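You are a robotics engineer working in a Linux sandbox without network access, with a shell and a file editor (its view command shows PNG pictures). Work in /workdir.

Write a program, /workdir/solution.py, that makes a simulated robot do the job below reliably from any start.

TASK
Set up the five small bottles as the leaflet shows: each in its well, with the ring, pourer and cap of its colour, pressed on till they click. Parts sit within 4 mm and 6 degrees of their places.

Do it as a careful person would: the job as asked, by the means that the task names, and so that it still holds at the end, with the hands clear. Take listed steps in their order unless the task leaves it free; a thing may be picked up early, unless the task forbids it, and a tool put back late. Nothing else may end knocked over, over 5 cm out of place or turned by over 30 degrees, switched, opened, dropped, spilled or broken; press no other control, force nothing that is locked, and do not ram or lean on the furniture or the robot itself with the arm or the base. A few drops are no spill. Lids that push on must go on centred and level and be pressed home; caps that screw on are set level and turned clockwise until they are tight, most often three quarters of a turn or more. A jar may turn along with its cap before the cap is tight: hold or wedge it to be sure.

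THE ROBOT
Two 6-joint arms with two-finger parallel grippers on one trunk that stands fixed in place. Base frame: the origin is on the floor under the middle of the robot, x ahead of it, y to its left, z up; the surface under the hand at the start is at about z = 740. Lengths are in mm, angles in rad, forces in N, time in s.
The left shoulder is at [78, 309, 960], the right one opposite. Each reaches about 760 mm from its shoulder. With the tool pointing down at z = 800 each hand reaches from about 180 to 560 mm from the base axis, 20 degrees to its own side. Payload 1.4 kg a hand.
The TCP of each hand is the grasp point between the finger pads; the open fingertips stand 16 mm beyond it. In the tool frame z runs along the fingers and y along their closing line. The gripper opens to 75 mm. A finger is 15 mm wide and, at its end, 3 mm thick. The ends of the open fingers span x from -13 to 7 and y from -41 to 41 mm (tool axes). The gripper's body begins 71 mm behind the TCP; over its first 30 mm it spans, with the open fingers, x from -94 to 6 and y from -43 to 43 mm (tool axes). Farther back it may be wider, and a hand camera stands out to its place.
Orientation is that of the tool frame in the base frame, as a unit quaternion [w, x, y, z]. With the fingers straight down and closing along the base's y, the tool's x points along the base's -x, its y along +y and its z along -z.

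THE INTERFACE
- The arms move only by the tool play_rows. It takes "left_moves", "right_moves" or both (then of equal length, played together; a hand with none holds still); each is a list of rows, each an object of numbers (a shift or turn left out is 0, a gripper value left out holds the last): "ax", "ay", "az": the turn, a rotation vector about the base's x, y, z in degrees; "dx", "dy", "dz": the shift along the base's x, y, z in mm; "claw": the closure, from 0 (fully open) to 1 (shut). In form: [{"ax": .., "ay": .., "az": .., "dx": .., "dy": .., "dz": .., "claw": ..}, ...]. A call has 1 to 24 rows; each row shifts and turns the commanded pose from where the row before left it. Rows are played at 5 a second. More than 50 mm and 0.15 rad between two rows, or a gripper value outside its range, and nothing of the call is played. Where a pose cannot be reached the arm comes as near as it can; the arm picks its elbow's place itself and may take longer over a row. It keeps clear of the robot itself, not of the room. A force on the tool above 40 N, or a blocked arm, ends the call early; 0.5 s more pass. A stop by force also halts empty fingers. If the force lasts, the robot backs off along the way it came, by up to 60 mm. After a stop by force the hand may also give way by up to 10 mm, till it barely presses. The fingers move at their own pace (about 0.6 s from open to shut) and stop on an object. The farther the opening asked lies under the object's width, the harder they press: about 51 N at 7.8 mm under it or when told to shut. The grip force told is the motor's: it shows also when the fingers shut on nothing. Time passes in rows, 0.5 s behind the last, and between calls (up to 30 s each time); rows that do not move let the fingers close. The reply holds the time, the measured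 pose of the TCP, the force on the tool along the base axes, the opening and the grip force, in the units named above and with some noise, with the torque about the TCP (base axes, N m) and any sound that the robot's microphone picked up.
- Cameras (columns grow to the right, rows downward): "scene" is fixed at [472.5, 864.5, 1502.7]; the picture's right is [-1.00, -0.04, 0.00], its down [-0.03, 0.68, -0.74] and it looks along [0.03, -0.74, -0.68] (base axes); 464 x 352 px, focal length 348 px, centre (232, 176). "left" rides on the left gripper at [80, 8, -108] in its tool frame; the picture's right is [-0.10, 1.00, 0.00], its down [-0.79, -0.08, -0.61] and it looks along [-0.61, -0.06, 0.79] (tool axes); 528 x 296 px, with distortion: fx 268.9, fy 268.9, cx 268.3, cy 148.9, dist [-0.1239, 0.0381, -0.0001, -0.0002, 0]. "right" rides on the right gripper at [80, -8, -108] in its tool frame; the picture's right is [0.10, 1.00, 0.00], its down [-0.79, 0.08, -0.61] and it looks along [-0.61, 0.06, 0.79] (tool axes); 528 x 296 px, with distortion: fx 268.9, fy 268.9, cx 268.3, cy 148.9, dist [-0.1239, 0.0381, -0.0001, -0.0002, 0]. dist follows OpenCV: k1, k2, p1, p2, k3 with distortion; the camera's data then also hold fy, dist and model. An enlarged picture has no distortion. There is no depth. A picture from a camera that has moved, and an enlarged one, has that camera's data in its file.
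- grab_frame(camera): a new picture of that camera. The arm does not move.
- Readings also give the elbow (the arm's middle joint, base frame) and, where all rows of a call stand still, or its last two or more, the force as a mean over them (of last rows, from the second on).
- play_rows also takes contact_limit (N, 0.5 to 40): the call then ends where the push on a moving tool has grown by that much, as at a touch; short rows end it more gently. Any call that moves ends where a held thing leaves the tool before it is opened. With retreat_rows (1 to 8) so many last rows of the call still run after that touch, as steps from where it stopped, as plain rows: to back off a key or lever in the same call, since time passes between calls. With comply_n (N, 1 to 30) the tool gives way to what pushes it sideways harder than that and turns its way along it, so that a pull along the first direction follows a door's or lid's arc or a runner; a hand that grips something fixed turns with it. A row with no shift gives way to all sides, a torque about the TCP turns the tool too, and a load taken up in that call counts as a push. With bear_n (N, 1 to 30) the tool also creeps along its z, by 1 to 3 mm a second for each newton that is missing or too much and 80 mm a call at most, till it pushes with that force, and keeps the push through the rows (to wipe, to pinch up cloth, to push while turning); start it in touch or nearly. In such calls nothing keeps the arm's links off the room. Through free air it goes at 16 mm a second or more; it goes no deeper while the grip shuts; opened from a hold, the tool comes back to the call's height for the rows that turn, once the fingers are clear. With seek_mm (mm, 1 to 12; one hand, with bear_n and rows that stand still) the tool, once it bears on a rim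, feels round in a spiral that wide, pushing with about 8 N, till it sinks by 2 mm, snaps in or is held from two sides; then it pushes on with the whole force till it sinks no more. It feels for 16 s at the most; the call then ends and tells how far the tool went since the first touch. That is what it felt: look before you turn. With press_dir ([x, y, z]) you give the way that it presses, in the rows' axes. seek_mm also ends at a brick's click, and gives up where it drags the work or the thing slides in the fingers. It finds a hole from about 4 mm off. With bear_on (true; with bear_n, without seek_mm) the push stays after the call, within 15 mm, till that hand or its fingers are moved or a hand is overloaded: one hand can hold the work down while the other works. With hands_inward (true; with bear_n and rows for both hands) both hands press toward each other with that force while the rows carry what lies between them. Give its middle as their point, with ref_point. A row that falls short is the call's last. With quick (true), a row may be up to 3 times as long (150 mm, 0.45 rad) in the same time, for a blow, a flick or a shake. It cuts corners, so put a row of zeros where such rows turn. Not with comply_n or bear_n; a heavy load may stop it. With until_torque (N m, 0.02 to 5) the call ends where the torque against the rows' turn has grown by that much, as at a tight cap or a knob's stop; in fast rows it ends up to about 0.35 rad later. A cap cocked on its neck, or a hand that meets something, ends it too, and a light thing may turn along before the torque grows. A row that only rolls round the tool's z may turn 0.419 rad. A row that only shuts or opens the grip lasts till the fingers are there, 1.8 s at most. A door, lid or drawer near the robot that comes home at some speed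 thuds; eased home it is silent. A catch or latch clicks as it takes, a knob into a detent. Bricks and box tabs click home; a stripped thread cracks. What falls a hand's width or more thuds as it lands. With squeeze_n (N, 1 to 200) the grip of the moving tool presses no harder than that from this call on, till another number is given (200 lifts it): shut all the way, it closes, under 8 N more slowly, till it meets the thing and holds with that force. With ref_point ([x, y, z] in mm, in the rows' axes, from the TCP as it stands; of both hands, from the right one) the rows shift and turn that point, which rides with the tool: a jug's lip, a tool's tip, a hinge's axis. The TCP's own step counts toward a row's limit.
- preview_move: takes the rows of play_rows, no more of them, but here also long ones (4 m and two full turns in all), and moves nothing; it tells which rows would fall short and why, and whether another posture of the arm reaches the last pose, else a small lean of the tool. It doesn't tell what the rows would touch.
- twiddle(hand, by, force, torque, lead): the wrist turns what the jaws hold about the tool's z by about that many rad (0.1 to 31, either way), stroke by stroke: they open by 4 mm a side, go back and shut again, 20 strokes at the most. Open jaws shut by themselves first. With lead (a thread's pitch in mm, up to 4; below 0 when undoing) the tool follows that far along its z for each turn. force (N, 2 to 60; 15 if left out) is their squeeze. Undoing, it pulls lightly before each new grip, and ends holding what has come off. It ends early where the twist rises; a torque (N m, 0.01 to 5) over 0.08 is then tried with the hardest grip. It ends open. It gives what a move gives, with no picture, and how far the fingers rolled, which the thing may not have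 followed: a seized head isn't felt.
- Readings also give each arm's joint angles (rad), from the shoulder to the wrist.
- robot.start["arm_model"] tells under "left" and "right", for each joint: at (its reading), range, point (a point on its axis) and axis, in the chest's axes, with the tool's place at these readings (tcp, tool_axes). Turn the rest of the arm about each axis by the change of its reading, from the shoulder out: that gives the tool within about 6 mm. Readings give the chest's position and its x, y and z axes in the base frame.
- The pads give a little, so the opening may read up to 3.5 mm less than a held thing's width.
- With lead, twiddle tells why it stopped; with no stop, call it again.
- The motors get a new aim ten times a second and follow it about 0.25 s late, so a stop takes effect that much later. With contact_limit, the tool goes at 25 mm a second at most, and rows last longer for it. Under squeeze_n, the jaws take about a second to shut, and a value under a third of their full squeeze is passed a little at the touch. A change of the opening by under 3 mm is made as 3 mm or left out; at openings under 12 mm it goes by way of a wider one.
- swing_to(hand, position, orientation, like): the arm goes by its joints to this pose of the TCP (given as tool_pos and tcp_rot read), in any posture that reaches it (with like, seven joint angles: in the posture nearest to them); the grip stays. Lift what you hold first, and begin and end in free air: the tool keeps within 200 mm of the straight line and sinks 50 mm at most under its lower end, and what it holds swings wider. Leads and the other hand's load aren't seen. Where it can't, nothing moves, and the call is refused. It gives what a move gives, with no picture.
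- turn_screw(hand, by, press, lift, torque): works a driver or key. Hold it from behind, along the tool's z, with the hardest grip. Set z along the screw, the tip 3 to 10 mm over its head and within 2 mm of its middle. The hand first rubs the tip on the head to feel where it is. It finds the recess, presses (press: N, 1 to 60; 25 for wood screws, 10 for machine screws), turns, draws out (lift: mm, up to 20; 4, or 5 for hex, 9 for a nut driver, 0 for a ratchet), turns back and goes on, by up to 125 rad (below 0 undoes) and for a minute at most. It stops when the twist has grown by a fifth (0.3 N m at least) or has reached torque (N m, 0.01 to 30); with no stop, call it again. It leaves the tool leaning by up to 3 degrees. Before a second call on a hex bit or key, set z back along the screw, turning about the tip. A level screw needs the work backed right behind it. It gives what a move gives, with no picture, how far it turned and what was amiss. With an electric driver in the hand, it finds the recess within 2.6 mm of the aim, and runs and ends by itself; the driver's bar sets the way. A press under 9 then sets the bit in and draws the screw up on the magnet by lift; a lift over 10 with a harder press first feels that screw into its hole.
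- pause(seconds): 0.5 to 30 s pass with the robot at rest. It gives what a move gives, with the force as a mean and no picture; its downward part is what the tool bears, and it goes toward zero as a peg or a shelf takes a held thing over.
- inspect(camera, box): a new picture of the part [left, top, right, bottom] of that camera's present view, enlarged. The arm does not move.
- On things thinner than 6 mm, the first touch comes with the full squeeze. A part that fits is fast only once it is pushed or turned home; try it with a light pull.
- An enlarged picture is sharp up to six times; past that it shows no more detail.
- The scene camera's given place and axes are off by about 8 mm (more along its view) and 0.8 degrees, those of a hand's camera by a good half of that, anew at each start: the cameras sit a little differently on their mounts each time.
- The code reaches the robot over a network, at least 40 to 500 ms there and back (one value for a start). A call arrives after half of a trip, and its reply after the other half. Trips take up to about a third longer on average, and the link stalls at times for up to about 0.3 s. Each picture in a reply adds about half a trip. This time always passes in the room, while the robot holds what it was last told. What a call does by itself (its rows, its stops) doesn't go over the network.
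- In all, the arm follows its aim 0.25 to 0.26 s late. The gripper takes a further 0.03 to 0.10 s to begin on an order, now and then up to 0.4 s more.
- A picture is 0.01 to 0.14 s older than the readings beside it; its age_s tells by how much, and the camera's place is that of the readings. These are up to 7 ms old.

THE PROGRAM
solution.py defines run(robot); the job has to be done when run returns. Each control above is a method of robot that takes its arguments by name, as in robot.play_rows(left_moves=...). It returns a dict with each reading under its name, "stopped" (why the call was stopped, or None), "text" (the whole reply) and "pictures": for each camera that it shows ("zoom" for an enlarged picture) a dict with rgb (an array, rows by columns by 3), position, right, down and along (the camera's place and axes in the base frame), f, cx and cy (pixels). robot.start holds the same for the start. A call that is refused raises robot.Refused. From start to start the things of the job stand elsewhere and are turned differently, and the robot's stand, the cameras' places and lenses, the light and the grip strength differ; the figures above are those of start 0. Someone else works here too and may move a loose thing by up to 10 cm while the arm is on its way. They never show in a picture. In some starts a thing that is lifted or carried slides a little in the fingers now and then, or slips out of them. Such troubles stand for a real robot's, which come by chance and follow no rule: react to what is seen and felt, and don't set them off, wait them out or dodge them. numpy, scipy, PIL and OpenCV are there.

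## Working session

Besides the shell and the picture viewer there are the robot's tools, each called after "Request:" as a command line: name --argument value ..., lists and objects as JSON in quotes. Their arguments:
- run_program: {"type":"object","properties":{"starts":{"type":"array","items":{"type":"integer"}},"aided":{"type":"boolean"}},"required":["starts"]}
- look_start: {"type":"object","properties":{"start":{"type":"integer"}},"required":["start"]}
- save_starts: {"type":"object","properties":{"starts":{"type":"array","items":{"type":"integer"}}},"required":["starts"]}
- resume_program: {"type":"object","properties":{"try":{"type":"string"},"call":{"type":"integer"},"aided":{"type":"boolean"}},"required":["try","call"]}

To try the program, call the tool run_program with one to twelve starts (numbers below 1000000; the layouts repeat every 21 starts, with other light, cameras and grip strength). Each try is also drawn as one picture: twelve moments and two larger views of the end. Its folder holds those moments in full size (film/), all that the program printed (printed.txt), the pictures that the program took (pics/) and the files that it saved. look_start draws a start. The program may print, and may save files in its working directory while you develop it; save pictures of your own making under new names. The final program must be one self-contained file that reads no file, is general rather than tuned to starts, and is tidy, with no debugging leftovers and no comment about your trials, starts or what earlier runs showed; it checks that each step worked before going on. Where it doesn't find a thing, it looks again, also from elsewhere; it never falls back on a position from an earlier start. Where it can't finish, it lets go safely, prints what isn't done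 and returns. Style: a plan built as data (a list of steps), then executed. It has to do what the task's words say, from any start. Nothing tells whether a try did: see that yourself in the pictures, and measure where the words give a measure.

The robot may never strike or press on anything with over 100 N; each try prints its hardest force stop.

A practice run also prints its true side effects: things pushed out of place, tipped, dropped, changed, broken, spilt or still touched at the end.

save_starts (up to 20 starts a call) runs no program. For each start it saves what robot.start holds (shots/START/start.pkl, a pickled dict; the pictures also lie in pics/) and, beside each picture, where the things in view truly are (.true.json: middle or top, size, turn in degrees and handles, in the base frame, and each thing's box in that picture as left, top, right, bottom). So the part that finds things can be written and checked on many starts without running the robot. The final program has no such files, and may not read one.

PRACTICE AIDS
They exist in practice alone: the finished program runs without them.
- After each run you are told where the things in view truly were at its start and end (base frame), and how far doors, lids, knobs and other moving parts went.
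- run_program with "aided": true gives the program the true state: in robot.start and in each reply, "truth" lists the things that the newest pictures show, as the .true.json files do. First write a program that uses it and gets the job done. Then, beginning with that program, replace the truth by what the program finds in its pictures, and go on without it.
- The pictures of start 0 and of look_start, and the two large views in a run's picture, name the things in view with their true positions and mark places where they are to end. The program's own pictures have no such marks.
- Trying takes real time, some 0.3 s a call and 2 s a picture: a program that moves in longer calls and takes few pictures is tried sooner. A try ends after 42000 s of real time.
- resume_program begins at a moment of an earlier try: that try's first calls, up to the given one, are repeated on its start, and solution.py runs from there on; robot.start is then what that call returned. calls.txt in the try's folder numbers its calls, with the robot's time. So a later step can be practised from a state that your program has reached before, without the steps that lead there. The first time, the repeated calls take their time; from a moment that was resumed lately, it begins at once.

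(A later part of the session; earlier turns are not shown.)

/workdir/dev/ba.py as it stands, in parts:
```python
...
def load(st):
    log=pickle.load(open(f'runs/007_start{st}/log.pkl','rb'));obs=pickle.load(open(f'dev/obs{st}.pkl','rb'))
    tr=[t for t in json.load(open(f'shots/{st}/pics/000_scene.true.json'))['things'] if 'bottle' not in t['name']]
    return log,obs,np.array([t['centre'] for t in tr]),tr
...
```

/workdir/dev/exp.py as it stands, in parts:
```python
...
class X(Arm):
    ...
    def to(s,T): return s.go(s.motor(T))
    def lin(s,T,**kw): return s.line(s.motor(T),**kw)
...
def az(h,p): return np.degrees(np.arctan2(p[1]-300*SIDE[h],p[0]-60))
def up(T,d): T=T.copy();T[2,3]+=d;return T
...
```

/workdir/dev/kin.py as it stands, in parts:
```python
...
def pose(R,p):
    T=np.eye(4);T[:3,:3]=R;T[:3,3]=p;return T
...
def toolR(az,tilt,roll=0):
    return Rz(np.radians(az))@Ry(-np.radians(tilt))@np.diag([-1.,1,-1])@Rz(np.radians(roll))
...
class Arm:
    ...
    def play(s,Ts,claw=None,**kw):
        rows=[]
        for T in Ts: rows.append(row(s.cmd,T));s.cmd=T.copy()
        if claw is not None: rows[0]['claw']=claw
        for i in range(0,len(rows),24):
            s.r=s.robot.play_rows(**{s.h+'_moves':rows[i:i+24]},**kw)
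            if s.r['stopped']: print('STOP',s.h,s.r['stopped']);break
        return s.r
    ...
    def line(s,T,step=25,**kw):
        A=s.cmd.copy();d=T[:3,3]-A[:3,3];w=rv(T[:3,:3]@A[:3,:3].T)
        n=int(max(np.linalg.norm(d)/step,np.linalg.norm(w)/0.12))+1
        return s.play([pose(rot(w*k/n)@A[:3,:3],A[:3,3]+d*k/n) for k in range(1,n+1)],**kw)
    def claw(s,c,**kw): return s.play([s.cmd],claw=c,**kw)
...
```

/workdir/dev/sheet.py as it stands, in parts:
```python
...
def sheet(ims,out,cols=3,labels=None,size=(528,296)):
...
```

View /workdir/pics/sheet.png

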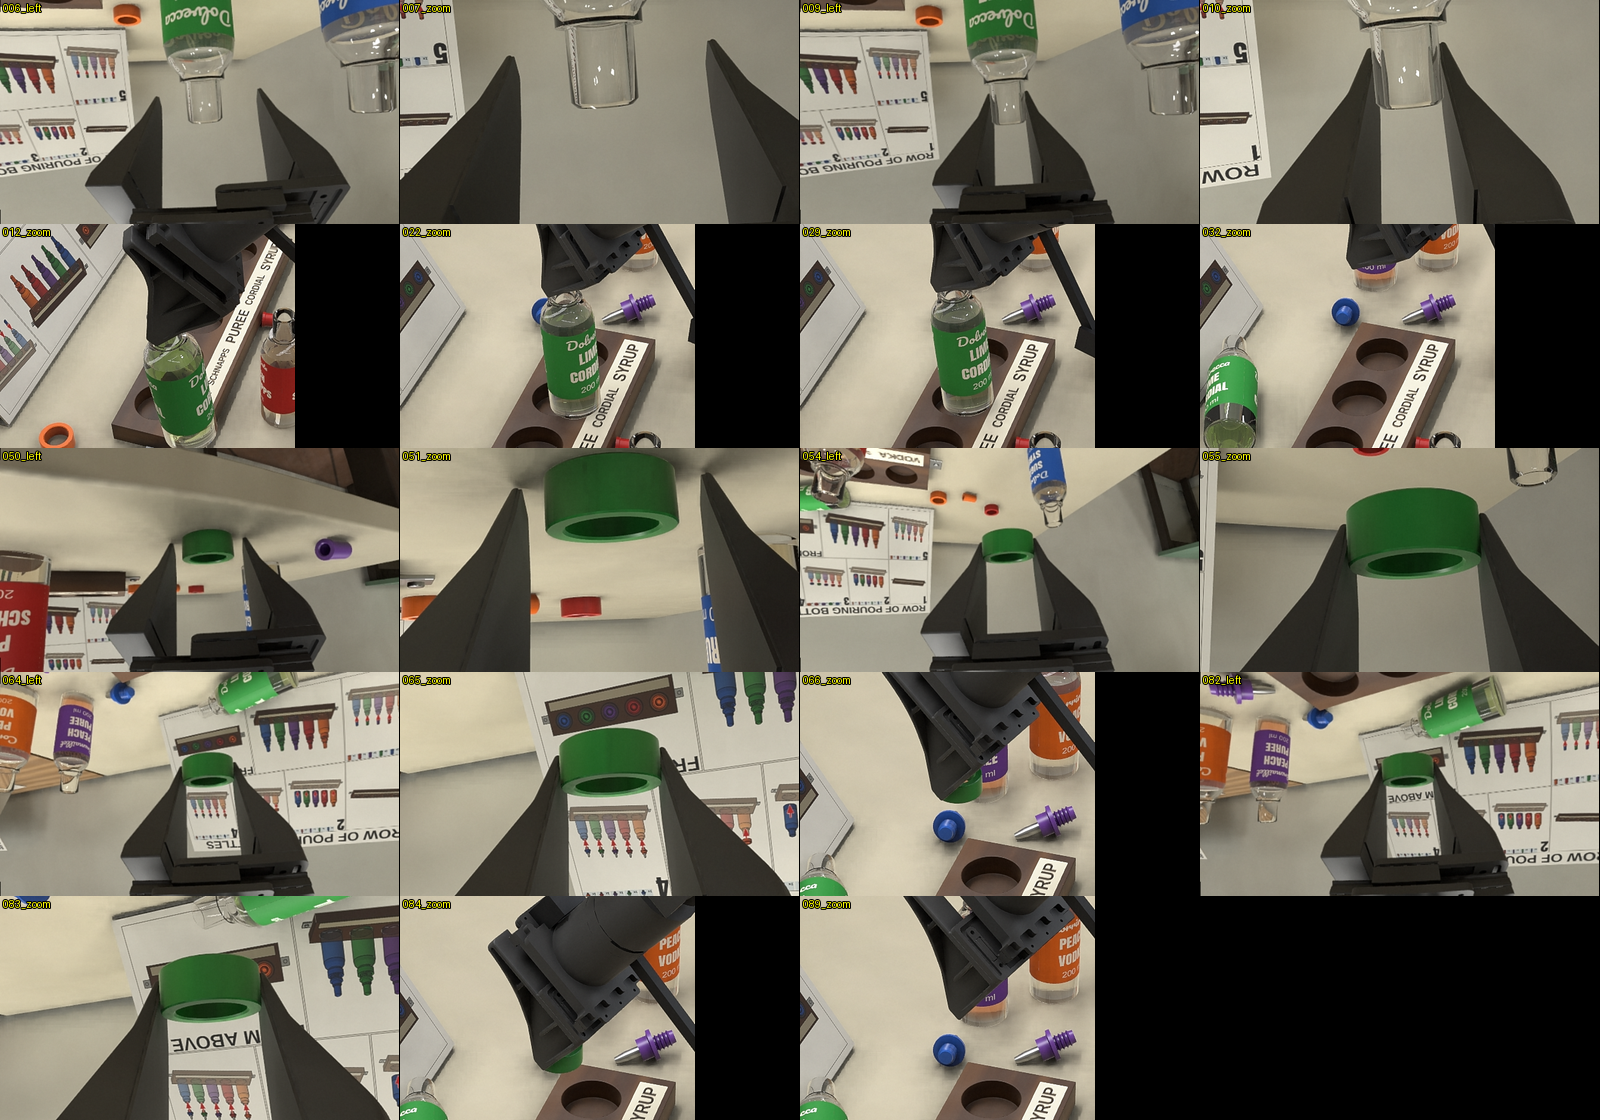

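```bash
cd /workdir
cat > solution.py <<'E'
import sys;sys.path.insert(0,'/workdir/dev')
from exp import *
def run(robot):
    L=X(robot,'left');h='left';log=[]
    def rec(tag):
        log.append((tag,L.r['time_s'],ik(h,L.cmd),ik(h,L.T),np.array(L.r['left_ft_force']),np.array(L.r['left_torque']),L.r.get('left_mean force')))
        pickle.dump(log,open('j.pkl','wb'))
    def cq(qs): L.play([fk(h,q) for q in qs])
    W=np.array([563.3,12.5,960]);P=pose(toolR(az(h,W),45),W);q0=ik(h,P)
    L.go(P);rec('arrive')
    for i in range(6): L.r=robot.pause(seconds=.5*2**(i//2*1.5));rec('pause')
    d=np.radians([1,1,-1,1,1,1])
    for sg,n,st in[(1,25,.1),(-1,40,.1),(1,12,.3),(-1,12,.3)]:
        for i in range(n): cq([ik(h,L.cmd)+sg*st*d]);rec('step%g'%(sg*st))
    rng=np.random.default_rng(0)
    for i in range(8):
        qd=q0+np.radians(rng.uniform(-2,2,6));L.goq(qd);rec('go')
        A=np.radians([.5,1.2,1.1,1.2,1,1]);n=[12,24][i%2]
        cq([qd+A*(1-k/n*.8)*(-1)**(k//[1,2][i//2%2]) for k in range(n-1)]+[qd]);rec('dither')
        L.r=robot.pause(seconds=2);rec('pause')
    L.claw(1)
    B=np.array([400,300,750.]);G=pose(toolR(az(h,B),30),B+[0,0,8]);L.to(up(G,250));L.lin(up(G,30));L.lin(G);rec('near')
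    L.line(up(L.cmd,-20));rec('touch');q=ik(h,L.T);K=np.array([80,80,80,10,10,10.])
    for F in [2,4,6,8,11,14,17,20,23,26,20,14,8,2]:
        L.goq(q+(jac(h,q)[:3].T@[0,0,-F*1e-3])/K);rec('press%d'%F)
        if L.r['stopped']: print(L.r['text']);break
    L.lin(up(G,60))
E
```

```text
(no output)
```

Request:
run_program --starts '[0]' --aided true

```text
start 0: the program ran to its end; ended at 169 s after 140 calls; force stops 0; side effects: none; picture: runs/011_start0/film.png
truly, at the start (base frame, mm): small vodka bottle middle [493.0, -267.0, 817.0], turned 54.0 degrees; orange neck ring middle [729.0, 266.0, 748.0], turned 53.0 degrees; small schnapps bottle middle [478.0, 210.0, 817.0], turned 88.0 degrees; red neck ring middle [790.0, 394.0, 748.0], turned -34.0 degrees; small puree bottle middle [563.0, -225.0, 817.0], turned 180.0 degrees; purple neck ring middle [382.0, 52.0, 748.0], turned -104.0 degrees; small cordial bottle middle [584.0, 357.0, 817.0], turned 92.0 degrees; green neck ring middle [443.0, 374.0, 748.0], turned -179.0 degrees; small syrup bottle middle [551.0, 459.0, 817.0], turned -14.0 degrees; blue neck ring middle [436.0, 114.0, 748.0], turned -150.0 degrees; orange pourer middle [269.0, -133.0, 752.0], turned 102.0 degrees; orange dust cap middle [728.0, 338.0, 749.0], turned 66.0 degrees; red pourer middle [337.0, -302.0, 753.0], turned 111.0 degrees; red dust cap middle [490.0, 65.0, 749.0], turned 176.0 degrees; purple pourer middle [499.0, -152.0, 753.0], turned -172.0 degrees; purple dust cap middle [452.0, 491.0, 749.0], turned 74.0 degrees
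truly, at the end (base frame, mm): small vodka bottle middle [493.0, -267.0, 817.0], turned 54.0 degrees; orange neck ring middle [729.0, 266.0, 748.0], turned 53.0 degrees; small schnapps bottle middle [478.0, 210.0, 817.0], turned 88.0 degrees; red neck ring middle [790.0, 394.0, 748.0], turned -34.0 degrees; small puree bottle middle [563.0, -225.0, 817.0], turned 180.0 degrees; purple neck ring middle [382.0, 52.0, 748.0], turned -104.0 degrees; small cordial bottle middle [584.0, 357.0, 817.0], turned 92.0 degrees; green neck ring middle [443.0, 374.0, 748.0], turned -179.0 degrees; small syrup bottle middle [551.0, 459.0, 817.0], turned -14.0 degrees; blue neck ring middle [436.0, 114.0, 748.0], turned -150.0 degrees; orange pourer middle [269.0, -133.0, 752.0], turned 102.0 degrees; orange dust cap middle [728.0, 338.0, 749.0], turned 66.0 degrees; red pourer middle [337.0, -302.0, 753.0], turned 111.0 degrees; red dust cap middle [490.0, 65.0, 749.0], turned 176.0 degrees; purple pourer middle [499.0, -152.0, 753.0], turned -172.0 degrees; purple dust cap middle [452.0, 491.0, 749.0], turned 74.0 degrees
```

```bash
cd /workdir && cat > dev/j1.py <<'E'
import sys;sys.path.insert(0,'/workdir/dev')
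from exp import *
import glob
log=pickle.load(open(sorted(glob.glob('runs/*/j.pkl'))[-1],'rb'));h='left'
q0=log[0][3]
for tag,t,qc,q,F,M,mf in log:
    if not tag.startswith('step'): print(tag,t,'lag',np.degrees(qc-q),'p',fk(h,q)[:3,3],'F',F,'tau',-jac(h,q).T@np.r_[F*1e-3,M])
tau=np.array([-jac(h,q).T@np.r_[F*1e-3,M] for _,_,qc,q,F,M,_ in log]);dq=np.array([qc-q for _,_,qc,q,F,M,_ in log])
print([np.polyfit(dq[:,i],tau[:,i],1) for i in range(6)])
S=[e for e in log if e[0].startswith('step')]
im=np.full((900,1500,3),255,np.uint8)
for j in range(6):
    x0=(j%3)*500;y0=(j//3)*450
    for k,col in((2,(255,0,0)),(3,(0,0,255))):
        P=np.array([[x0+i*5.4+10,y0+225-np.degrees(e[k][j]-S[0][2][j])*80] for i,e in enumerate(S)]).astype(np.int32)
        cv2.polylines(im,[P],False,col)
        for p in P: cv2.circle(im,tuple(map(int,p)),2,col,-1)
cv2.imwrite('pics/sheet.png',im)
E
python3 dev/j1.py
```

```text
arrive 4.0 lag [ 0.32  1.1  -0.95 -0.67  0.36  0.61] p [559.6  17.6 962.6] F [ 0.5 -0.7 -0.7] tau [-0.22 -0.44 -0.17  0.01  0.06  0.  ]
pause 5.0 lag [ 0.29  1.17 -1.2  -0.33  0.28  0.53] p [559.8  17.4 962.4] F [-0.8  0.6  0.7] tau [ 0.05  0.34  0.02 -0.15 -0.01  0.02]
pause 6.1 lag [ 0.29  1.17 -1.2  -0.33  0.28  0.53] p [559.8  17.4 962.4] F [-1.2  0.3 -1.4] tau [-0.19 -0.81 -0.83 -0.47  0.04  0.  ]
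pause 8.1 lag [ 0.28  1.16 -1.16 -0.36  0.28  0.52] p [559.8  17.3 962.5] F [-1.8  1.9  0. ] tau [ 0.4  -0.04 -0.56 -0.55 -0.1   0.06]
pause 10.0 lag [ 0.28  1.12 -1.09 -0.39  0.27  0.52] p [559.9  17.2 962.5] F [-1.4  1.1  0. ] tau [ 0.12 -0.   -0.37 -0.36 -0.02  0.03]
pause 14.6 lag [ 0.27  1.08 -1.06 -0.39  0.27  0.51] p [560.   17.1 962.4] F [-1.5  0.8  0.2] tau [-0.05  0.09 -0.29 -0.34  0.04  0.01]
pause 19.1 lag [ 0.27  1.05 -0.99 -0.41  0.27  0.51] p [560.1  17.  962.4] F [-1.9  1.7 -0.1] tau [ 0.28 -0.07 -0.57 -0.54 -0.08  0.06]
go 88.7 lag [ 0.45 -0.62 -0.67 -0.49  0.44  0.55] p [571.3   8.5 974.6] F [-4.2  2.7 -1. ] tau [ 0.11 -0.52 -1.37 -1.13 -0.03  0.08]
dither 91.9 lag [ 0.04 -0.15 -0.12 -0.12 -0.16 -0.06] p [572.3   4.5 984.2] F [ 3.2 -2.5  0.8] tau [-0.38  0.31  1.    0.84  0.12  0.  ]
pause 94.4 lag [ 0.09 -0.14 -0.21 -0.05 -0.12 -0.02] p [572.5   4.9 983.9] F [0.4 0.  0.4] tau [ 0.13  0.24  0.24  0.14 -0.05  0.01]
go 95.4 lag [ 0.08  0.83  0.72  0.46 -0.02 -0.24] p [561.8  15.1 959.8] F [ 2.  -0.9  0.9] tau [ 0.13  0.51  0.8   0.57 -0.04  0.01]
dither 100.9 lag [-0.03 -0.   -0.04 -0.15 -0.17 -0.04] p [557.2  17.3 945.3] F [-3.   2.1 -0.9] tau [ 0.17 -0.53 -1.11 -0.86 -0.06  0.05]
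pause 103.4 lag [-0.1  -0.1   0.17 -0.27 -0.22 -0.09] p [557.2  16.6 945.5] F [-2.7  0.3 -0.4] tau [-0.63 -0.24 -0.67 -0.55  0.17 -0.04]
go 104.2 lag [ 0.2  -1.28 -0.33 -0.18 -0.14  0.41] p [559.    6.2 959.9] F [ 0.1  1.8 -1.4] tau [ 0.91 -0.74 -0.68 -0.32 -0.25  0.08]
dither 107.2 lag [-0.07 -0.47 -0.01  0.32 -0.13 -0.03] p [559.8   2.1 971.3] F [-2.4  0.8  0.2] tau [-0.31  0.18 -0.37 -0.42  0.08 -0.03]
pause 109.9 lag [-0.06 -0.3  -0.33  0.64 -0.04 -0.02] p [559.7   2.  971.6] F [-1.  -0.9 -0.3] tau [-0.77 -0.15 -0.19 -0.11  0.24 -0.06]
go 110.7 lag [-0.33  0.8  -0.81 -0.13 -0.52  0.19] p [574.3  15.5 981.9] F [-3.3  1.9 -0.8] tau [ 0.09 -0.38 -1.04 -0.87 -0.05 -0.02]
dither 116.0 lag [-0.04 -0.3  -0.48  0.45 -0.3  -0.03] p [578.3  15.7 974.8] F [-0.3 -0.1 -1.7] tau [-0.14 -0.98 -0.74 -0.31  0.04 -0.01]
pause 118.6 lag [-0.01 -0.27 -0.48  0.45 -0.14  0.05] p [578.2  15.6 975. ] F [ 1.9 -0.8 -0.8] tau [ 0.13 -0.51  0.04  0.25 -0.03  0.01]
go 119.5 lag [ 0.38 -0.39  0.58  0.71  0.07  0.25] p [555.5  17.9 948.4] F [-0.1  1.  -0.2] tau [ 0.45 -0.07 -0.15 -0.1  -0.12  0.05]
dither 122.5 lag [ 0.13 -0.01 -0.28  0.21  0.04  0.03] p [549.9  18.2 945.2] F [-3.2  0.1 -1.1] tau [-0.85 -0.61 -1.   -0.7   0.26 -0.08]
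pause 125.1 lag [ 0.12 -0.04 -0.14  0.09  0.03  0.03] p [550.   18.1 945.6] F [-1.4  0.2 -0.5] tau [-0.31 -0.27 -0.45 -0.31  0.11 -0.03]
go 126.0 lag [ 0.29 -0.05 -0.85 -0.22 -0.48 -0.48] p [560.4  11.  965.3] F [-5.   2.9 -2. ] tau [ 0.01 -1.07 -1.91 -1.42 -0.01  0.01]
dither 131.4 lag [ 0.02 -0.1  -0.43  0.23 -0.12 -0.04] p [561.3   6.5 968.8] F [-2.5  1.9 -1. ] tau [ 0.22 -0.52 -0.99 -0.75 -0.07  0.02]
pause 134.0 lag [ 0.05 -0.14 -0.3   0.14 -0.11 -0.03] p [561.5   6.6 969.1] F [-0.4  0.1  0. ] tau [-0.08  0.   -0.08 -0.08  0.05 -0.02]
go 134.7 lag [-0.39  0.79  1.1  -0.51  0.18  0.12] p [560.2  11.5 948.3] F [ 1.  -1.1  1.1] tau [-0.24  0.6   0.7   0.41  0.06 -0.03]
dither 137.7 lag [-0.05 -0.37  0.33  0.41 -0.19  0.11] p [562.4  15.4 934. ] F [ 1.1 -1.2  0.2] tau [-0.31  0.14  0.41  0.33  0.1  -0.  ]
pause 140.3 lag [-0.06 -0.35  0.29  0.42 -0.19  0.11] p [562.3  15.4 934. ] F [ 1.  -1.   0.5] tau [-0.22  0.29  0.47  0.32  0.06 -0.02]
go 141.0 lag [ 0.25 -1.71  0.01  0.14 -0.35  0.23] p [558.4  11.1 949.3] F [ 3.6 -1.1  0.1] tau [ 0.48  0.08  0.8   0.76 -0.17  0.07]
dither 146.4 lag [ 0.08 -0.46 -0.18  0.26  0.08  0.01] p [556.7   8.5 960.5] F [ 0.5  0.4 -0.3] tau [ 0.37 -0.15 -0.06  0.02 -0.12  0.  ]
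pause 149.0 lag [ 0.02 -0.34 -0.42  0.5  -0.03 -0.13] p [556.5   8.2 960.6] F [ 2.1 -1.7 -0.6] tau [-0.21 -0.35  0.3   0.45  0.06 -0.04]
near 156.3 lag [-0.01  0.36  0.39 -0.57 -0.37 -0.25] p [402.8 302.  753.7] F [ 0.4 -0.5  1.1] tau [-0.14  0.35  0.32  0.08  0.06 -0.04]
touch 157.1 lag [ 0.03  3.85  0.45 -3.77 -0.35 -0.22] p [403.8 302.2 749.5] F [-13.9   0.9  27.4] tau [ 0.36  5.93 -0.57 -1.26 -0.14  0.01]
press2 157.8 lag [-0.14  0.72  0.16  0.72 -0.13  0.01] p [403.2 301.8 750.3] F [-0.9 -0.8  4.7] tau [-0.24  1.33  0.57  0.13  0.14 -0.07]
press4 158.6 lag [-0.16  1.15  0.49  1.44 -0.15 -0.12] p [402.9 301.7 750.1] F [-0.7 -0.1  5.4] tau [-0.02  1.57  0.77  0.2  -0.   -0.01]
press6 159.4 lag [0.06 1.59 0.79 2.3  0.08 0.04] p [402.9 302.5 750. ] F [-0.6  0.1  6.7] tau [-0.01  2.04  1.12  0.35  0.03  0.04]
press8 160.2 lag [-0.04  2.07  1.01  3.2  -0.06 -0.02] p [402.6 302.3 749.9] F [ 0.1  0.4 10.2] tau [ 0.13  3.31  2.15  0.76 -0.02  0.01]
press11 160.9 lag [ 0.01  2.72  1.36  4.58 -0.01  0.03] p [402.3 302.6 749.5] F [-0.2 -0.7 11. ] tau [-0.2   3.53  2.2   0.78  0.1  -0.06]
press14 161.7 lag [-0.26  3.45  1.67  5.95 -0.22 -0.19] p [401.8 301.5 749.3] F [-0.4  0.5 17.1] tau [ 0.15  5.43  3.35  1.16 -0.02  0.02]
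press17 162.6 lag [-0.32  4.13  2.24  6.72 -0.19 -0.13] p [400.8 301.2 749.1] F [-3.3  0.3 18.6] tau [ 0.1   5.33  2.38  0.61 -0.01  0.01]
press20 163.3 lag [-0.05  4.79  2.66  7.82 -0.1  -0.12] p [399.8 302.6 748.6] F [-3.8  0.1 23.6] tau [0.02 6.89 3.24 0.92 0.02 0.01]
press23 164.1 lag [0.03 5.24 3.02 9.04 0.1  0.04] p [398.1 302.7 746.9] F [-3.8 -0.4 24.6] tau [-0.09  7.09  3.29  0.87  0.05 -0.04]
press26 164.9 lag [ 0.01  5.66  3.21 10.13 -0.03 -0.07] p [394.4 302.9 744.3] F [-3.3  0.1 25.7] tau [ 0.03  7.54  3.71  1.09 -0.    0.02]
press20 165.7 lag [-0.13  4.78  2.63  7.86 -0.11 -0.08] p [399.7 302.2 748.5] F [-2.5 -0.1 22.3] tau [ 0.    6.73  3.54  1.11  0.   -0.02]
press14 166.4 lag [-0.32  3.41  1.71  5.83 -0.22 -0.13] p [401.5 301.2 749.1] F [-3.3 -0.2 18.2] tau [-0.02  5.28  2.37  0.66  0.01 -0.04]
press8 167.2 lag [0.06 2.1  0.89 3.39 0.1  0.04] p [402.6 302.5 749.9] F [-3.5 -0.5 13. ] tau [-0.13  3.55  1.21  0.22  0.09 -0.05]
press2 168.0 lag [-0.06  0.64  0.11  0.99 -0.09  0.08] p [403.6 302.2 750. ] F [-5.1  0.5  9. ] tau [ 0.23  1.9  -0.35 -0.47 -0.08 -0.04]
[array([29.37, -0.01]), array([53.84, -0.03]), array([53.52,  0.1 ]), array([ 6.96, -0.13]), array([-3.04,  0.  ]), array([ 4.23, -0.  ])]
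```

View /workdir/pics/sheet.png

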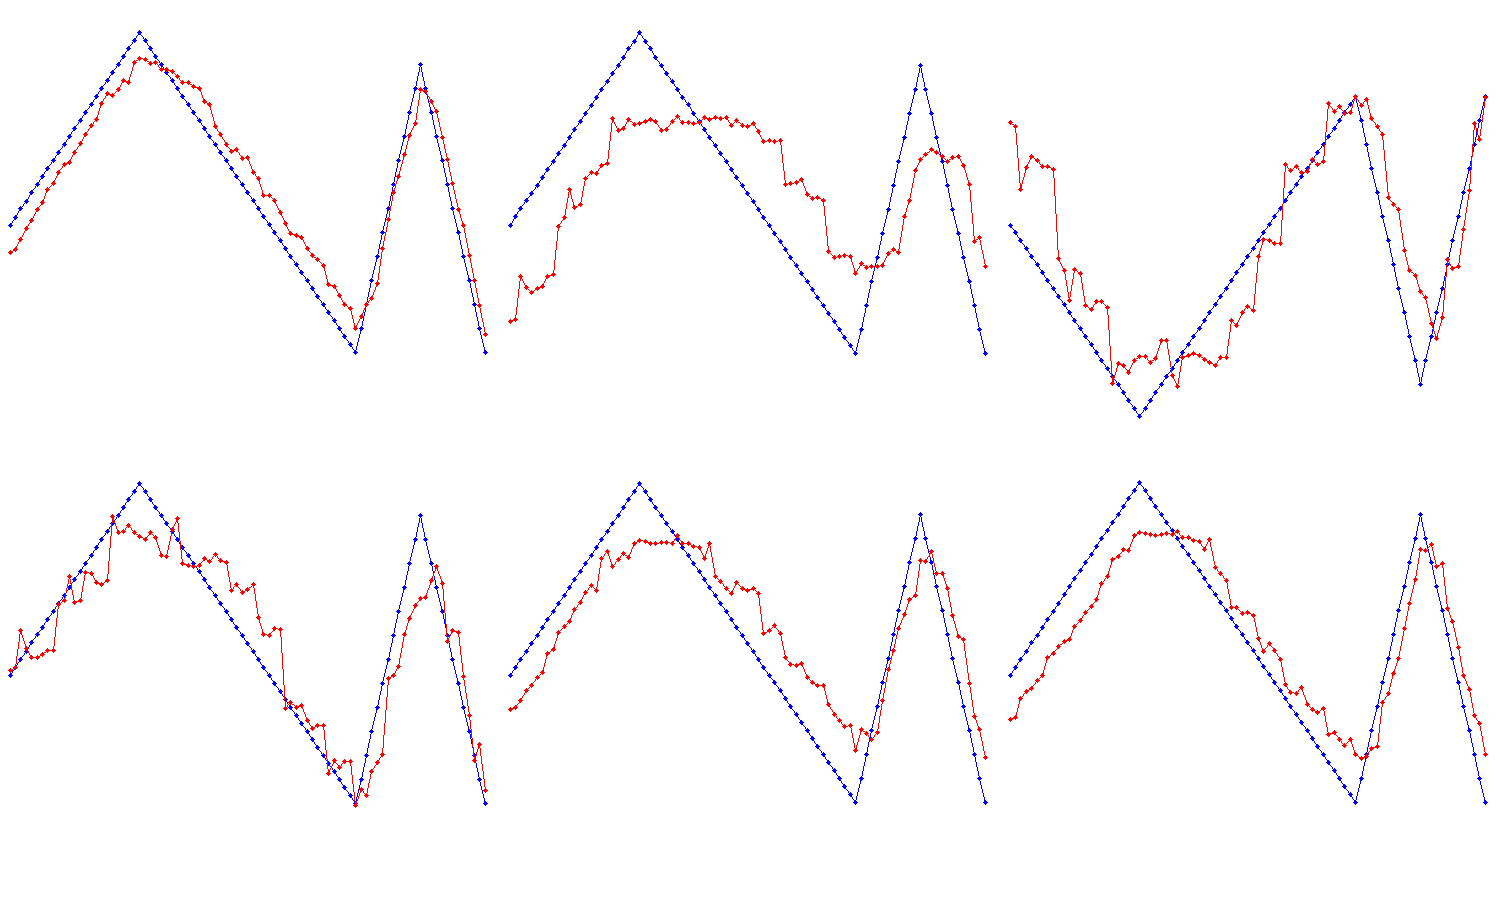

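```bash
cd /workdir
cat > solution.py <<'E'
import sys;sys.path.insert(0,'/workdir/dev')
from exp import *
def run(robot):
    L=X(robot,'left');h='left';log=[]
    def rec(tag):
        log.append((tag,L.r['time_s'],ik(h,L.cmd),L.q,L.T))
    def cq(qs): L.play([fk(h,q) for q in qs])
    W=np.array([563.3,12.5,960]);P=pose(toolR(az(h,W),50),W);q0=ik(h,P)
    L.go(P);rec('arrive');print(L.r['text']);print(L.r['left_joint angles'],L.r['left_tcp_rot'])
    rng=np.random.default_rng(0)
    for mode in['step','pulse','back']:
      for grp in[(0,2),(1,4),(3,5)]:
        for i in range(24):
            q=L.q;u=np.zeros(6)
            for j in grp: u[j]=np.radians(rng.uniform(.3,1.)*{'step':1,'pulse':1.6,'back':.7}[mode]*[.8,2,1.8,1.6,1.3,1.2][j])*(-np.sign(q[j]-q0[j]) if abs(q[j]-q0[j])>.01 else rng.choice([-1,1]))
            cq({'step':[q+u],'pulse':[q+u,q],'back':[q-np.sign(u)*.03,q-np.sign(u)*.03,q+u]}[mode]);rec((mode,u))
    pickle.dump(log,open('j.pkl','wb'))
E
cat > dev/j2.py <<'E'
import sys;sys.path.insert(0,'/workdir/dev')
from exp import *
import glob
log=pickle.load(open(sorted(glob.glob('runs/*/j.pkl'))[-1],'rb'));h='left'
print(np.std([fk(h,e[3])[:3,3]-e[4][:3,3] for e in log],0))
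im=np.full((900,1500,3),255,np.uint8)
for j in range(6):
    x0=(j%3)*500+250;y0=(j//3)*450+225;k=100
    for t in range(-2,3): cv2.line(im,(x0+t*k,y0-215),(x0+t*k,y0+215),(200,200,200));cv2.line(im,(x0-240,y0+t*k),(x0+240,y0+t*k),(200,200,200))
    idle=[]
    for a,b in zip(log,log[1:]):
        m,u=b[0];d=np.degrees(b[3]-a[3])[j];u=np.degrees(u[j])
        if u==0: idle.append(d);continue
        cv2.circle(im,(int(x0+u*k),int(y0-d*k)),3,{'step':(255,0,0),'pulse':(0,160,0),'back':(0,0,255)}[m],-1)
    print(j,np.std(idle),np.abs(idle).max())
cv2.imwrite('pics/sheet.png',im)
E
```

```text
(no output)
```

Request:
run_program --starts '[0]' --aided true

```text
start 0: the program ran to its end; ended at 216 s after 217 calls; force stops 0; side effects: none; picture: runs/012_start0/film.png
truly, at the start (base frame, mm): small vodka bottle middle [493.0, -267.0, 817.0], turned 54.0 degrees; orange neck ring middle [729.0, 266.0, 748.0], turned 53.0 degrees; small schnapps bottle middle [478.0, 210.0, 817.0], turned 88.0 degrees; red neck ring middle [790.0, 394.0, 748.0], turned -34.0 degrees; small puree bottle middle [563.0, -225.0, 817.0], turned 180.0 degrees; purple neck ring middle [382.0, 52.0, 748.0], turned -104.0 degrees; small cordial bottle middle [584.0, 357.0, 817.0], turned 92.0 degrees; green neck ring middle [443.0, 374.0, 748.0], turned -179.0 degrees; small syrup bottle middle [551.0, 459.0, 817.0], turned -14.0 degrees; blue neck ring middle [436.0, 114.0, 748.0], turned -150.0 degrees; orange pourer middle [269.0, -133.0, 752.0], turned 102.0 degrees; orange dust cap middle [728.0, 338.0, 749.0], turned 66.0 degrees; red pourer middle [337.0, -302.0, 753.0], turned 111.0 degrees; red dust cap middle [490.0, 65.0, 749.0], turned 176.0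 degrees; purple pourer middle [499.0, -152.0, 753.0], turned -172.0 degrees; purple dust cap middle [452.0, 491.0, 749.0], turned 74.0 degrees
truly, at the end (base frame, mm): small vodka bottle middle [493.0, -267.0, 817.0], turned 54.0 degrees; orange neck ring middle [729.0, 266.0, 748.0], turned 53.0 degrees; small schnapps bottle middle [478.0, 210.0, 817.0], turned 88.0 degrees; red neck ring middle [790.0, 394.0, 748.0], turned -34.0 degrees; small puree bottle middle [563.0, -225.0, 817.0], turned 180.0 degrees; purple neck ring middle [382.0, 52.0, 748.0], turned -104.0 degrees; small cordial bottle middle [584.0, 357.0, 817.0], turned 92.0 degrees; green neck ring middle [443.0, 374.0, 748.0], turned -179.0 degrees; small syrup bottle middle [551.0, 459.0, 817.0], turned -14.0 degrees; blue neck ring middle [436.0, 114.0, 748.0], turned -150.0 degrees; orange pourer middle [269.0, -133.0, 752.0], turned 102.0 degrees; orange dust cap middle [728.0, 338.0, 749.0], turned 66.0 degrees; red pourer middle [337.0, -302.0, 753.0], turned 111.0 degrees; red dust cap middle [490.0, 65.0, 749.0], turned 176.0 degrees; purple pourer middle [499.0, -152.0, 753.0], turned -172.0 degrees; purple dust cap middle [452.0, 491.0, 749.0], turned 74.0 degrees
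time_s: 4.0
left_tool_pos: [559.2, 18.1, 960.6]
left_tcp_rot: [0.404, 0.235, 0.878, -0.107]
left_ft_force: [-4.9, 2.2, -2.3]
left_torque: [0.02, -0.01, -0.02]
left_finger_gap: 75.1
left_gripper_force: 0.1
left_joint angles: [0.513, 0.599, 0.0, 1.321, 0.36, 1.566, -0.007]
left_elbow: [206.8, 217.1, 1178.2]
right_tool_pos: [327.1, -221.8, 962.8]
right_tcp_rot: [0.003, 0.0, 1.0, 0.003]
right_ft_force: [-0.1, -0.7, -0.2]
right_torque: [-0.01, -0.03, 0.01]
right_finger_gap: 75.1
right_gripper_force: 0.1
right_joint angles: [0.244, 0.182, 0.0, 1.695, 1.26, 1.567, 0.244]
right_elbow: [125.9, -284.0, 1220.1]
left joints allow a turn about the tool's z of: [2.094, -2.094]
chest position: [-0.1, 0.2, 959.9]
chest axes: [[1.0, 0.0, 0.0], [0.0, 1.0, 0.0], [0.0, 0.0, 1.0]]
[0.513, 0.599, 0.0, 1.321, 0.36, 1.566, -0.007] [0.404, 0.235, 0.878, -0.107]
```

```bash
cd /workdir && python3 dev/j2.py
```

```text
[0.27 0.33 0.4 ]
0 0.09169641984924536 0.34377467707849424
1 0.059378606218097776 0.2291831180523295
2 0.14958871417125794 0.7448451336700646
3 0.17445035313068952 0.5729577951308238
4 0.07830095664043653 0.2291831180523295
5 0.061546628169855594 0.2291831180523293
```

View /workdir/pics/sheet.png

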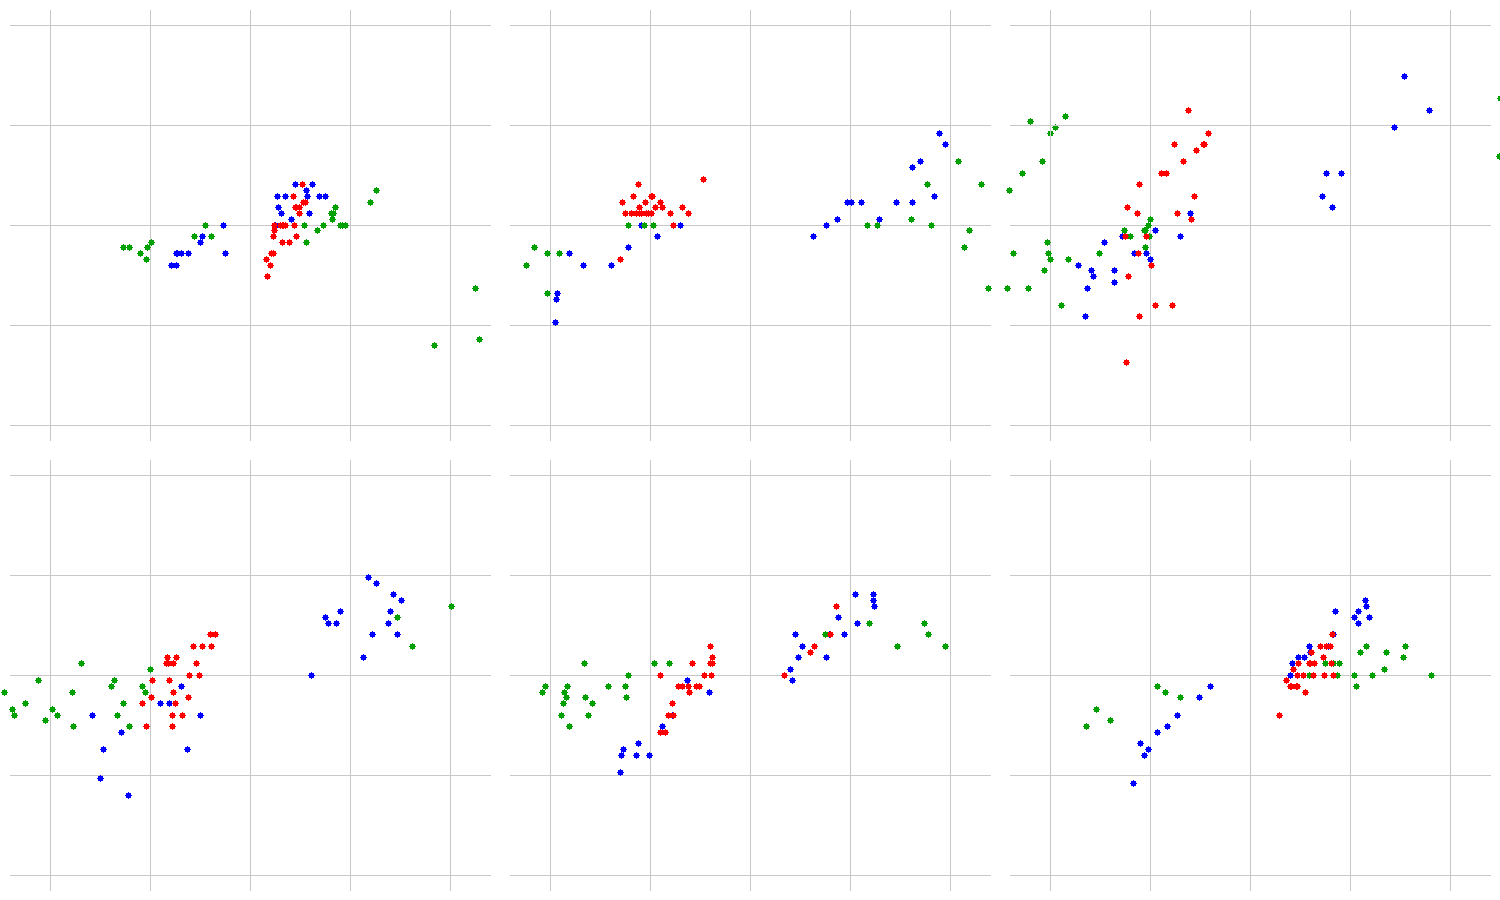

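```bash
cd /workdir && python3 - <<'E'
import sys;sys.path.insert(0,'/workdir/dev')
from exp import *
log=pickle.load(open('runs/012_start0/j.pkl','rb'));h='left'
def fuse(q,T):
    J=jac(h,q);F=fk(h,q);A=np.r_[np.eye(6)/.0006,J[:3]/.08,J[3:]/.001];b=np.r_[np.zeros(6),(T[:3,3]-F[:3,3])/.08,rv(T[:3,:3]@F[:3,:3].T)/.001]
    return q+np.linalg.lstsq(A,b,rcond=None)[0]
Q=np.array([fuse(e[3],e[4]) for e in log])
print(np.degrees(np.std(Q-[e[3] for e in log],0)),np.degrees(np.mean(Q-[e[3] for e in log],0)))
for i in list(range(1,14))+list(range(25,37))+list(range(49,66))+list(range(193,207)):
    print(i,log[i][0][0],np.degrees(log[i][2]-Q[i-1]),np.degrees(Q[i]-Q[i-1]),log[i][4][:3,3]-log[i-1][4][:3,3])
E
```

```text
[0.03 0.03 0.03 0.02 0.02 0.01] [-0. -0.  0.  0.  0. -0.]
1 step [ 0.59 -0.01 -0.6   0.    0.01  0.01] [ 0.14 -0.16  0.11 -0.1   0.   -0.12] [-0.8 -1.1  1. ]
2 step [-0.29  0.03 -1.57 -0.01  0.01  0.01] [-0.3   0.02 -0.49 -0.11 -0.   -0.07] [3.4 1.6 3.5]
3 step [ 0.73  0.01 -1.49 -0.02  0.01  0.03] [ 0.28 -0.01 -0.21 -0.02 -0.01  0.01] [-0.6 -2.9  1.7]
4 step [ 0.53  0.02 -1.71 -0.    0.03  0.02] [ 0.02  0.03 -0.39 -0.18 -0.11  0.02] [ 1.5 -1.5  3. ]
5 step [ 0.66 -0.01 -1.62  0.01  0.02 -0.  ] [ 0.31 -0.   -0.59 -0.29  0.1  -0.02] [ 1.2 -4.   5.1]
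6 step [ 0.2  -0.01  0.72 -0.04  0.04  0.01] [ 0.01 -0.05  0.49 -0.11  0.01  0.  ] [-1.2  0.6 -2.8]
7 step [-0.8  -0.07  0.9   0.01  0.03  0.01] [-0.36  0.05  0.51  0.01 -0.08 -0.  ] [ 0.   3.9 -4.1]
8 step [-0.48 -0.   -0.7  -0.   -0.    0.01] [-0.13  0.1  -0.15  0.04  0.11  0.02] [1.2 1.2 0. ]
9 step [-0.6   0.01 -1.33  0.01 -0.   -0.01] [-0.26 -0.03 -0.53  0.04 -0.   -0.01] [2.8 1.5 4. ]
10 step [ 0.45  0.04  1.78 -0.02  0.    0.  ] [ 0.33 -0.07  1.13 -0.02  0.01 -0.02] [-5.1 -0.9 -7.4]
11 step [-0.73 -0.   -1.36 -0.   -0.01  0.02] [-0.33  0.01 -0.44  0.    0.05 -0.  ] [3.1 2.2 3. ]
12 step [ 0.61 -0.02 -1.04 -0.01 -0.    0.02] [ 0.37 -0.07 -0.33 -0.02  0.02  0.01] [-0.7 -3.8  3.1]
13 step [ 0.34  0.05  1.48  0.01 -0.02  0.02] [ 0.13  0.05  1.01 -0.05  0.19 -0.01] [-3.5  1.1 -7.6]
25 step [ 0.04  0.97 -0.01  0.01 -1.01 -0.  ] [-0.02  0.19 -0.17 -0.02 -0.8  -0.  ] [-0.4 -2.2 -0.5]
26 step [ 0.06  0.88  0.05  0.03  1.24 -0.  ] [-0.1   0.07 -0.04  0.06  0.66 -0.  ] [ 1.3  2.5 -0.6]
27 step [-0.07  1.09 -0.03 -0.03  0.5  -0.  ] [-0.14  0.22  0.04  0.02  0.21 -0.  ] [ 0.8  1.9 -2.5]
28 step [ 0.01  1.89 -0.06 -0.05  0.77 -0.  ] [ 0.07  0.95 -0.04 -0.04  0.39  0.01] [ 0.5  0.2 -8.9]
29 step [-0.   -1.98 -0.03 -0.01 -0.79 -0.01] [-0.   -0.77  0.35 -0.09 -0.4   0.08] [-1.5 -0.5  5.3]
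30 step [-0.    1.46 -0.04 -0.03 -1.31  0.02] [ 0.01  0.2  -0.04  0.25 -0.99 -0.08] [-2.  -2.2 -2.3]
31 step [-0.01 -1.91  0.01  0.    1.08 -0.01] [-0.1  -0.68  0.32 -0.39  0.5  -0.01] [1.3 2.2 5.4]
32 step [ 0.04  1.31 -0.02 -0.01 -0.86  0.  ] [ 0.02  0.12  0.03  0.05 -0.51  0.01] [-0.9 -1.4 -1.6]
33 step [ 0.02  1.64  0.06  0.05  0.78 -0.01] [-0.02  0.51  0.    0.04  0.22 -0.03] [ 0.2  0.9 -5. ]
34 step [0.04 1.69 0.05 0.02 1.2  0.02] [-0.    0.69  0.04 -0.01  0.76  0.01] [ 1.  2. -7.]
35 step [0.04 0.71 0.01 0.03 1.06 0.01] [ 0.19  0.   -0.09  0.12  0.82  0.02] [0.1 0.4 0.3]
36 step [ 0.02  1.9  -0.01  0.02 -0.42 -0.  ] [-0.09  0.77  0.07 -0.12 -0.17 -0.01] [ 0.2  0.4 -7.7]
49 step [-0.06  0.01  0.04  1.5   0.01  0.52] [-0.24  0.04  0.46  0.44  0.01  0.13] [-1.7  3.7 -4.8]
50 step [ 0.01 -0.03 -0.02  0.61  0.01  0.61] [ 0.07  0.03  0.16 -0.03  0.07  0.25] [-0.8 -0.4 -1.3]
51 step [-0.01 -0.05 -0.    1.15 -0.   -0.83] [ 0.01 -0.07  0.15  0.23 -0.01 -0.53] [-1.1  1.  -0.9]
52 step [-0.01  0.02 -0.04  1.35  0.01  0.84] [-0.1   0.05  0.07  0.46 -0.04  0.42] [-1.2  1.4 -2.2]
53 step [ 0.03 -0.03  0.01 -0.79 -0.01  1.04] [ 0.22 -0.04  0.03 -0.28  0.16  0.55] [-0.4 -2.2  0.9]
54 step [-0.01  0.01 -0.02  1.19 -0.   -1.15] [-0.04  0.04 -0.02  0.96 -0.1  -1.07] [-2.2  2.4 -2.7]
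55 step [ 0.03 -0.03  0.   -0.87 -0.01  0.86] [ 0.04 -0.03  0.01 -0.26 -0.02  0.61] [ 0.3 -1.2  0.9]
56 step [-0.   -0.01 -0.    1.43  0.01  0.5 ] [-0.12  0.01  0.03  0.77  0.02  0.18] [-1.8  2.3 -2.2]
57 step [ 0.   -0.01  0.03 -1.47 -0.01 -0.38] [ 0.09  0.    0.05 -0.98  0.09 -0.09] [ 2.4 -2.   2.1]
58 step [ 0.03 -0.02 -0.03  1.38  0.01 -1.07] [ 0.13 -0.05  0.01  0.64  0.13 -0.8 ] [-2.1  0.9 -1.2]
59 step [ 0.01  0.03 -0.04 -0.52 -0.01  0.42] [-0.06 -0.04  0.26 -0.45 -0.14  0.12] [ 0.5 -0.2 -0.3]
60 step [-0.04  0.07  0.04 -1.19  0.02  0.57] [-0.03  0.03  0.41 -1.19  0.01  0.28] [ 2.1 -1.1 -0.1]
61 step [-0.01  0.04  0.03  1.27  0.01  1.14] [ 0.03  0.05  0.3   0.9  -0.01  0.7 ] [-4.2  1.4 -4.9]
62 step [-0.04 -0.01  0.02 -0.6   0.02  0.44] [ 0.03 -0.05  0.41 -0.71  0.11  0.03] [ 0.6 -0.3 -0.5]
63 step [ 0.04  0.04  0.01  0.89  0.03 -0.71] [ 0.04 -0.03  0.01  0.59  0.01 -0.41] [-1.8  0.9 -1.3]
64 step [-0.   -0.04 -0.   -1.55  0.02 -0.99] [-0.02  0.06 -0.05 -0.4   0.01 -0.71] [ 1.8 -0.1  0.9]
65 step [0.02 0.02 0.05 0.81 0.   1.06] [ 0.01 -0.02  0.03  0.54 -0.09  0.62] [-2.2  0.3 -1.4]
193 back [-0.03  0.01 -0.01 -0.73 -0.02  0.72] [-0.01  0.08  0.06  0.23 -0.04  0.18] [-1.3  0.5 -1.4]
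194 back [-0.02 -0.01 -0.07 -0.56  0.02  0.28] [-0.03 -0.01 -0.01 -0.03  0.04 -0.41] [0.5 0.5 0.2]
195 back [ 0.01  0.   -0.05 -0.79 -0.02  0.36] [ 0.11 -0.04 -0.01  0.15  0.08 -0.1 ] [-0.7 -0.4  0.2]
196 back [ 0.01  0.04 -0.04 -0.45  0.01  0.74] [0.12 0.02 0.03 0.19 0.02 0.31] [-1.3 -0.8 -0.8]
197 back [ 0.   -0.04  0.04 -0.94 -0.    0.5 ] [-0.13  0.06  0.05 -0.01  0.02  0.1 ] [ 0.2  1.3 -0.8]
198 back [ 0.02 -0.04 -0.01 -0.57 -0.03  0.44] [ 0.03 -0.04  0.1   0.3   0.04 -0.1 ] [-1.5  0.7 -0.7]
199 back [-0.    0.   -0.   -0.63 -0.01  0.6 ] [ 0.09 -0.02 -0.01 -0.23  0.01  0.14] [ 0.4 -1.3  0.6]
200 back [ 0.02  0.02  0.01 -0.77 -0.02  0.45] [-0.04  0.    0.21 -0.26 -0.02 -0.12] [ 0.   0.4 -0.8]
201 back [-0.06  0.02 -0.04 -0.88  0.01  0.64] [-0.02 -0.01  0.04  0.04  0.12  0.1 ] [ 0.   0.5 -0.3]
202 back [-0.04 -0.03  0.04 -0.74  0.    0.49] [-0.18 -0.01  0.16 -0.37 -0.12 -0.13] [ 1.1  1.  -0.2]
203 back [-0.04 -0.02 -0.01 -0.83  0.01  0.62] [-0.05  0.   -0.02  0.17 -0.07  0.12] [-0.4  0.4 -0.2]
204 back [ 0.01 -0.02  0.01 -0.6   0.02  0.45] [ 0.02  0.02  0.16 -0.03  0.1   0.07] [-0.7  0.4 -1.1]
205 back [-0.01 -0.04  0.02 -0.73 -0.02  0.62] [-0.08 -0.07  0.03 -0.13  0.01  0.21] [0.6 0.4 0.7]
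206 back [ 0.07  0.03 -0.02 -0.82 -0.03  0.51] [ 0.08  0.05 -0.    0.11 -0.03  0.03] [-0.8 -0.6 -0.6]
```

```bash
cd /workdir && cat > solution.py <<'E'
import sys;sys.path.insert(0,'/workdir/dev')
from exp import *
def run(robot):
    L=X(robot,'left');h='left';log=[]
    def rec(tag):
        log.append((tag,L.r['time_s'],ik(h,L.cmd),L.q,L.T))
    def cq(qs,**k): L.play([fk(h,q) for q in qs],**k)
    W=np.array([563.3,12.5,960]);P=pose(toolR(az(h,W),50),W);q0=ik(h,P)
    L.go(P);rec('arrive');q=L.q;cq([q]);rec('null')
    for i in range(12): cq([q]);rec('zero')
    for i in range(8): cq([q]*6);rec('zero6')
    for i in range(8): L.r=robot.pause(seconds=.5);rec('pause')
    for i in range(12): L.play([up(L.cmd,.02*(-1)**i)]);rec('tiny')
    for i in range(12): L.play([up(L.cmd,.5*(-1)**i)]);rec('half')
    for i in range(12): cq([q+[0,0,0,0,0,.03*(i%2)]]);rec('j6')
    for i in range(12): cq([q+[0,.04*(i%2),0,0,0,0]]);rec('j2')
    for i in range(12): cq([q+[0,.04*(k/8 if i%2 else 1-k/8),0,0,0,0] for k in range(1,9)]);rec('j2slow')
    for i in range(12): cq([q+[0,.04*(i%2),0,0,0,0]],contact_limit=20);rec('j2cl')
    for i in range(12): cq([q+[0,.04*(k/4 if i%2 else 1-k/4),0,0,0,0] for k in (1,2,3,4,4,4,4)]);rec('j2hold')
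    pickle.dump(log,open('j.pkl','wb'))
E
cat > dev/j3.py <<'E'
import sys;sys.path.insert(0,'/workdir/dev')
from exp import *
import glob
log=pickle.load(open(sorted(glob.glob('runs/*/j.pkl'))[-1],'rb'));h='left'
def fuse(q,T):
    J=jac(h,q);F=fk(h,q);A=np.r_[np.eye(6)/.0006,J[:3]/.08,J[3:]/.001];b=np.r_[np.zeros(6),(T[:3,3]-F[:3,3])/.08,rv(T[:3,:3]@F[:3,:3].T)/.001]
    return q+np.linalg.lstsq(A,b,rcond=None)[0]
Q=np.array([fuse(e[3],e[4]) for e in log]);R=Rz(-Q[1][0])
for i in range(len(log)):
    print(log[i][0],np.degrees(Q[i]-log[1][2]),(log[i][4][:3,3]-log[1][4][:3,3])@R)
E
```

```text
(no output)
```

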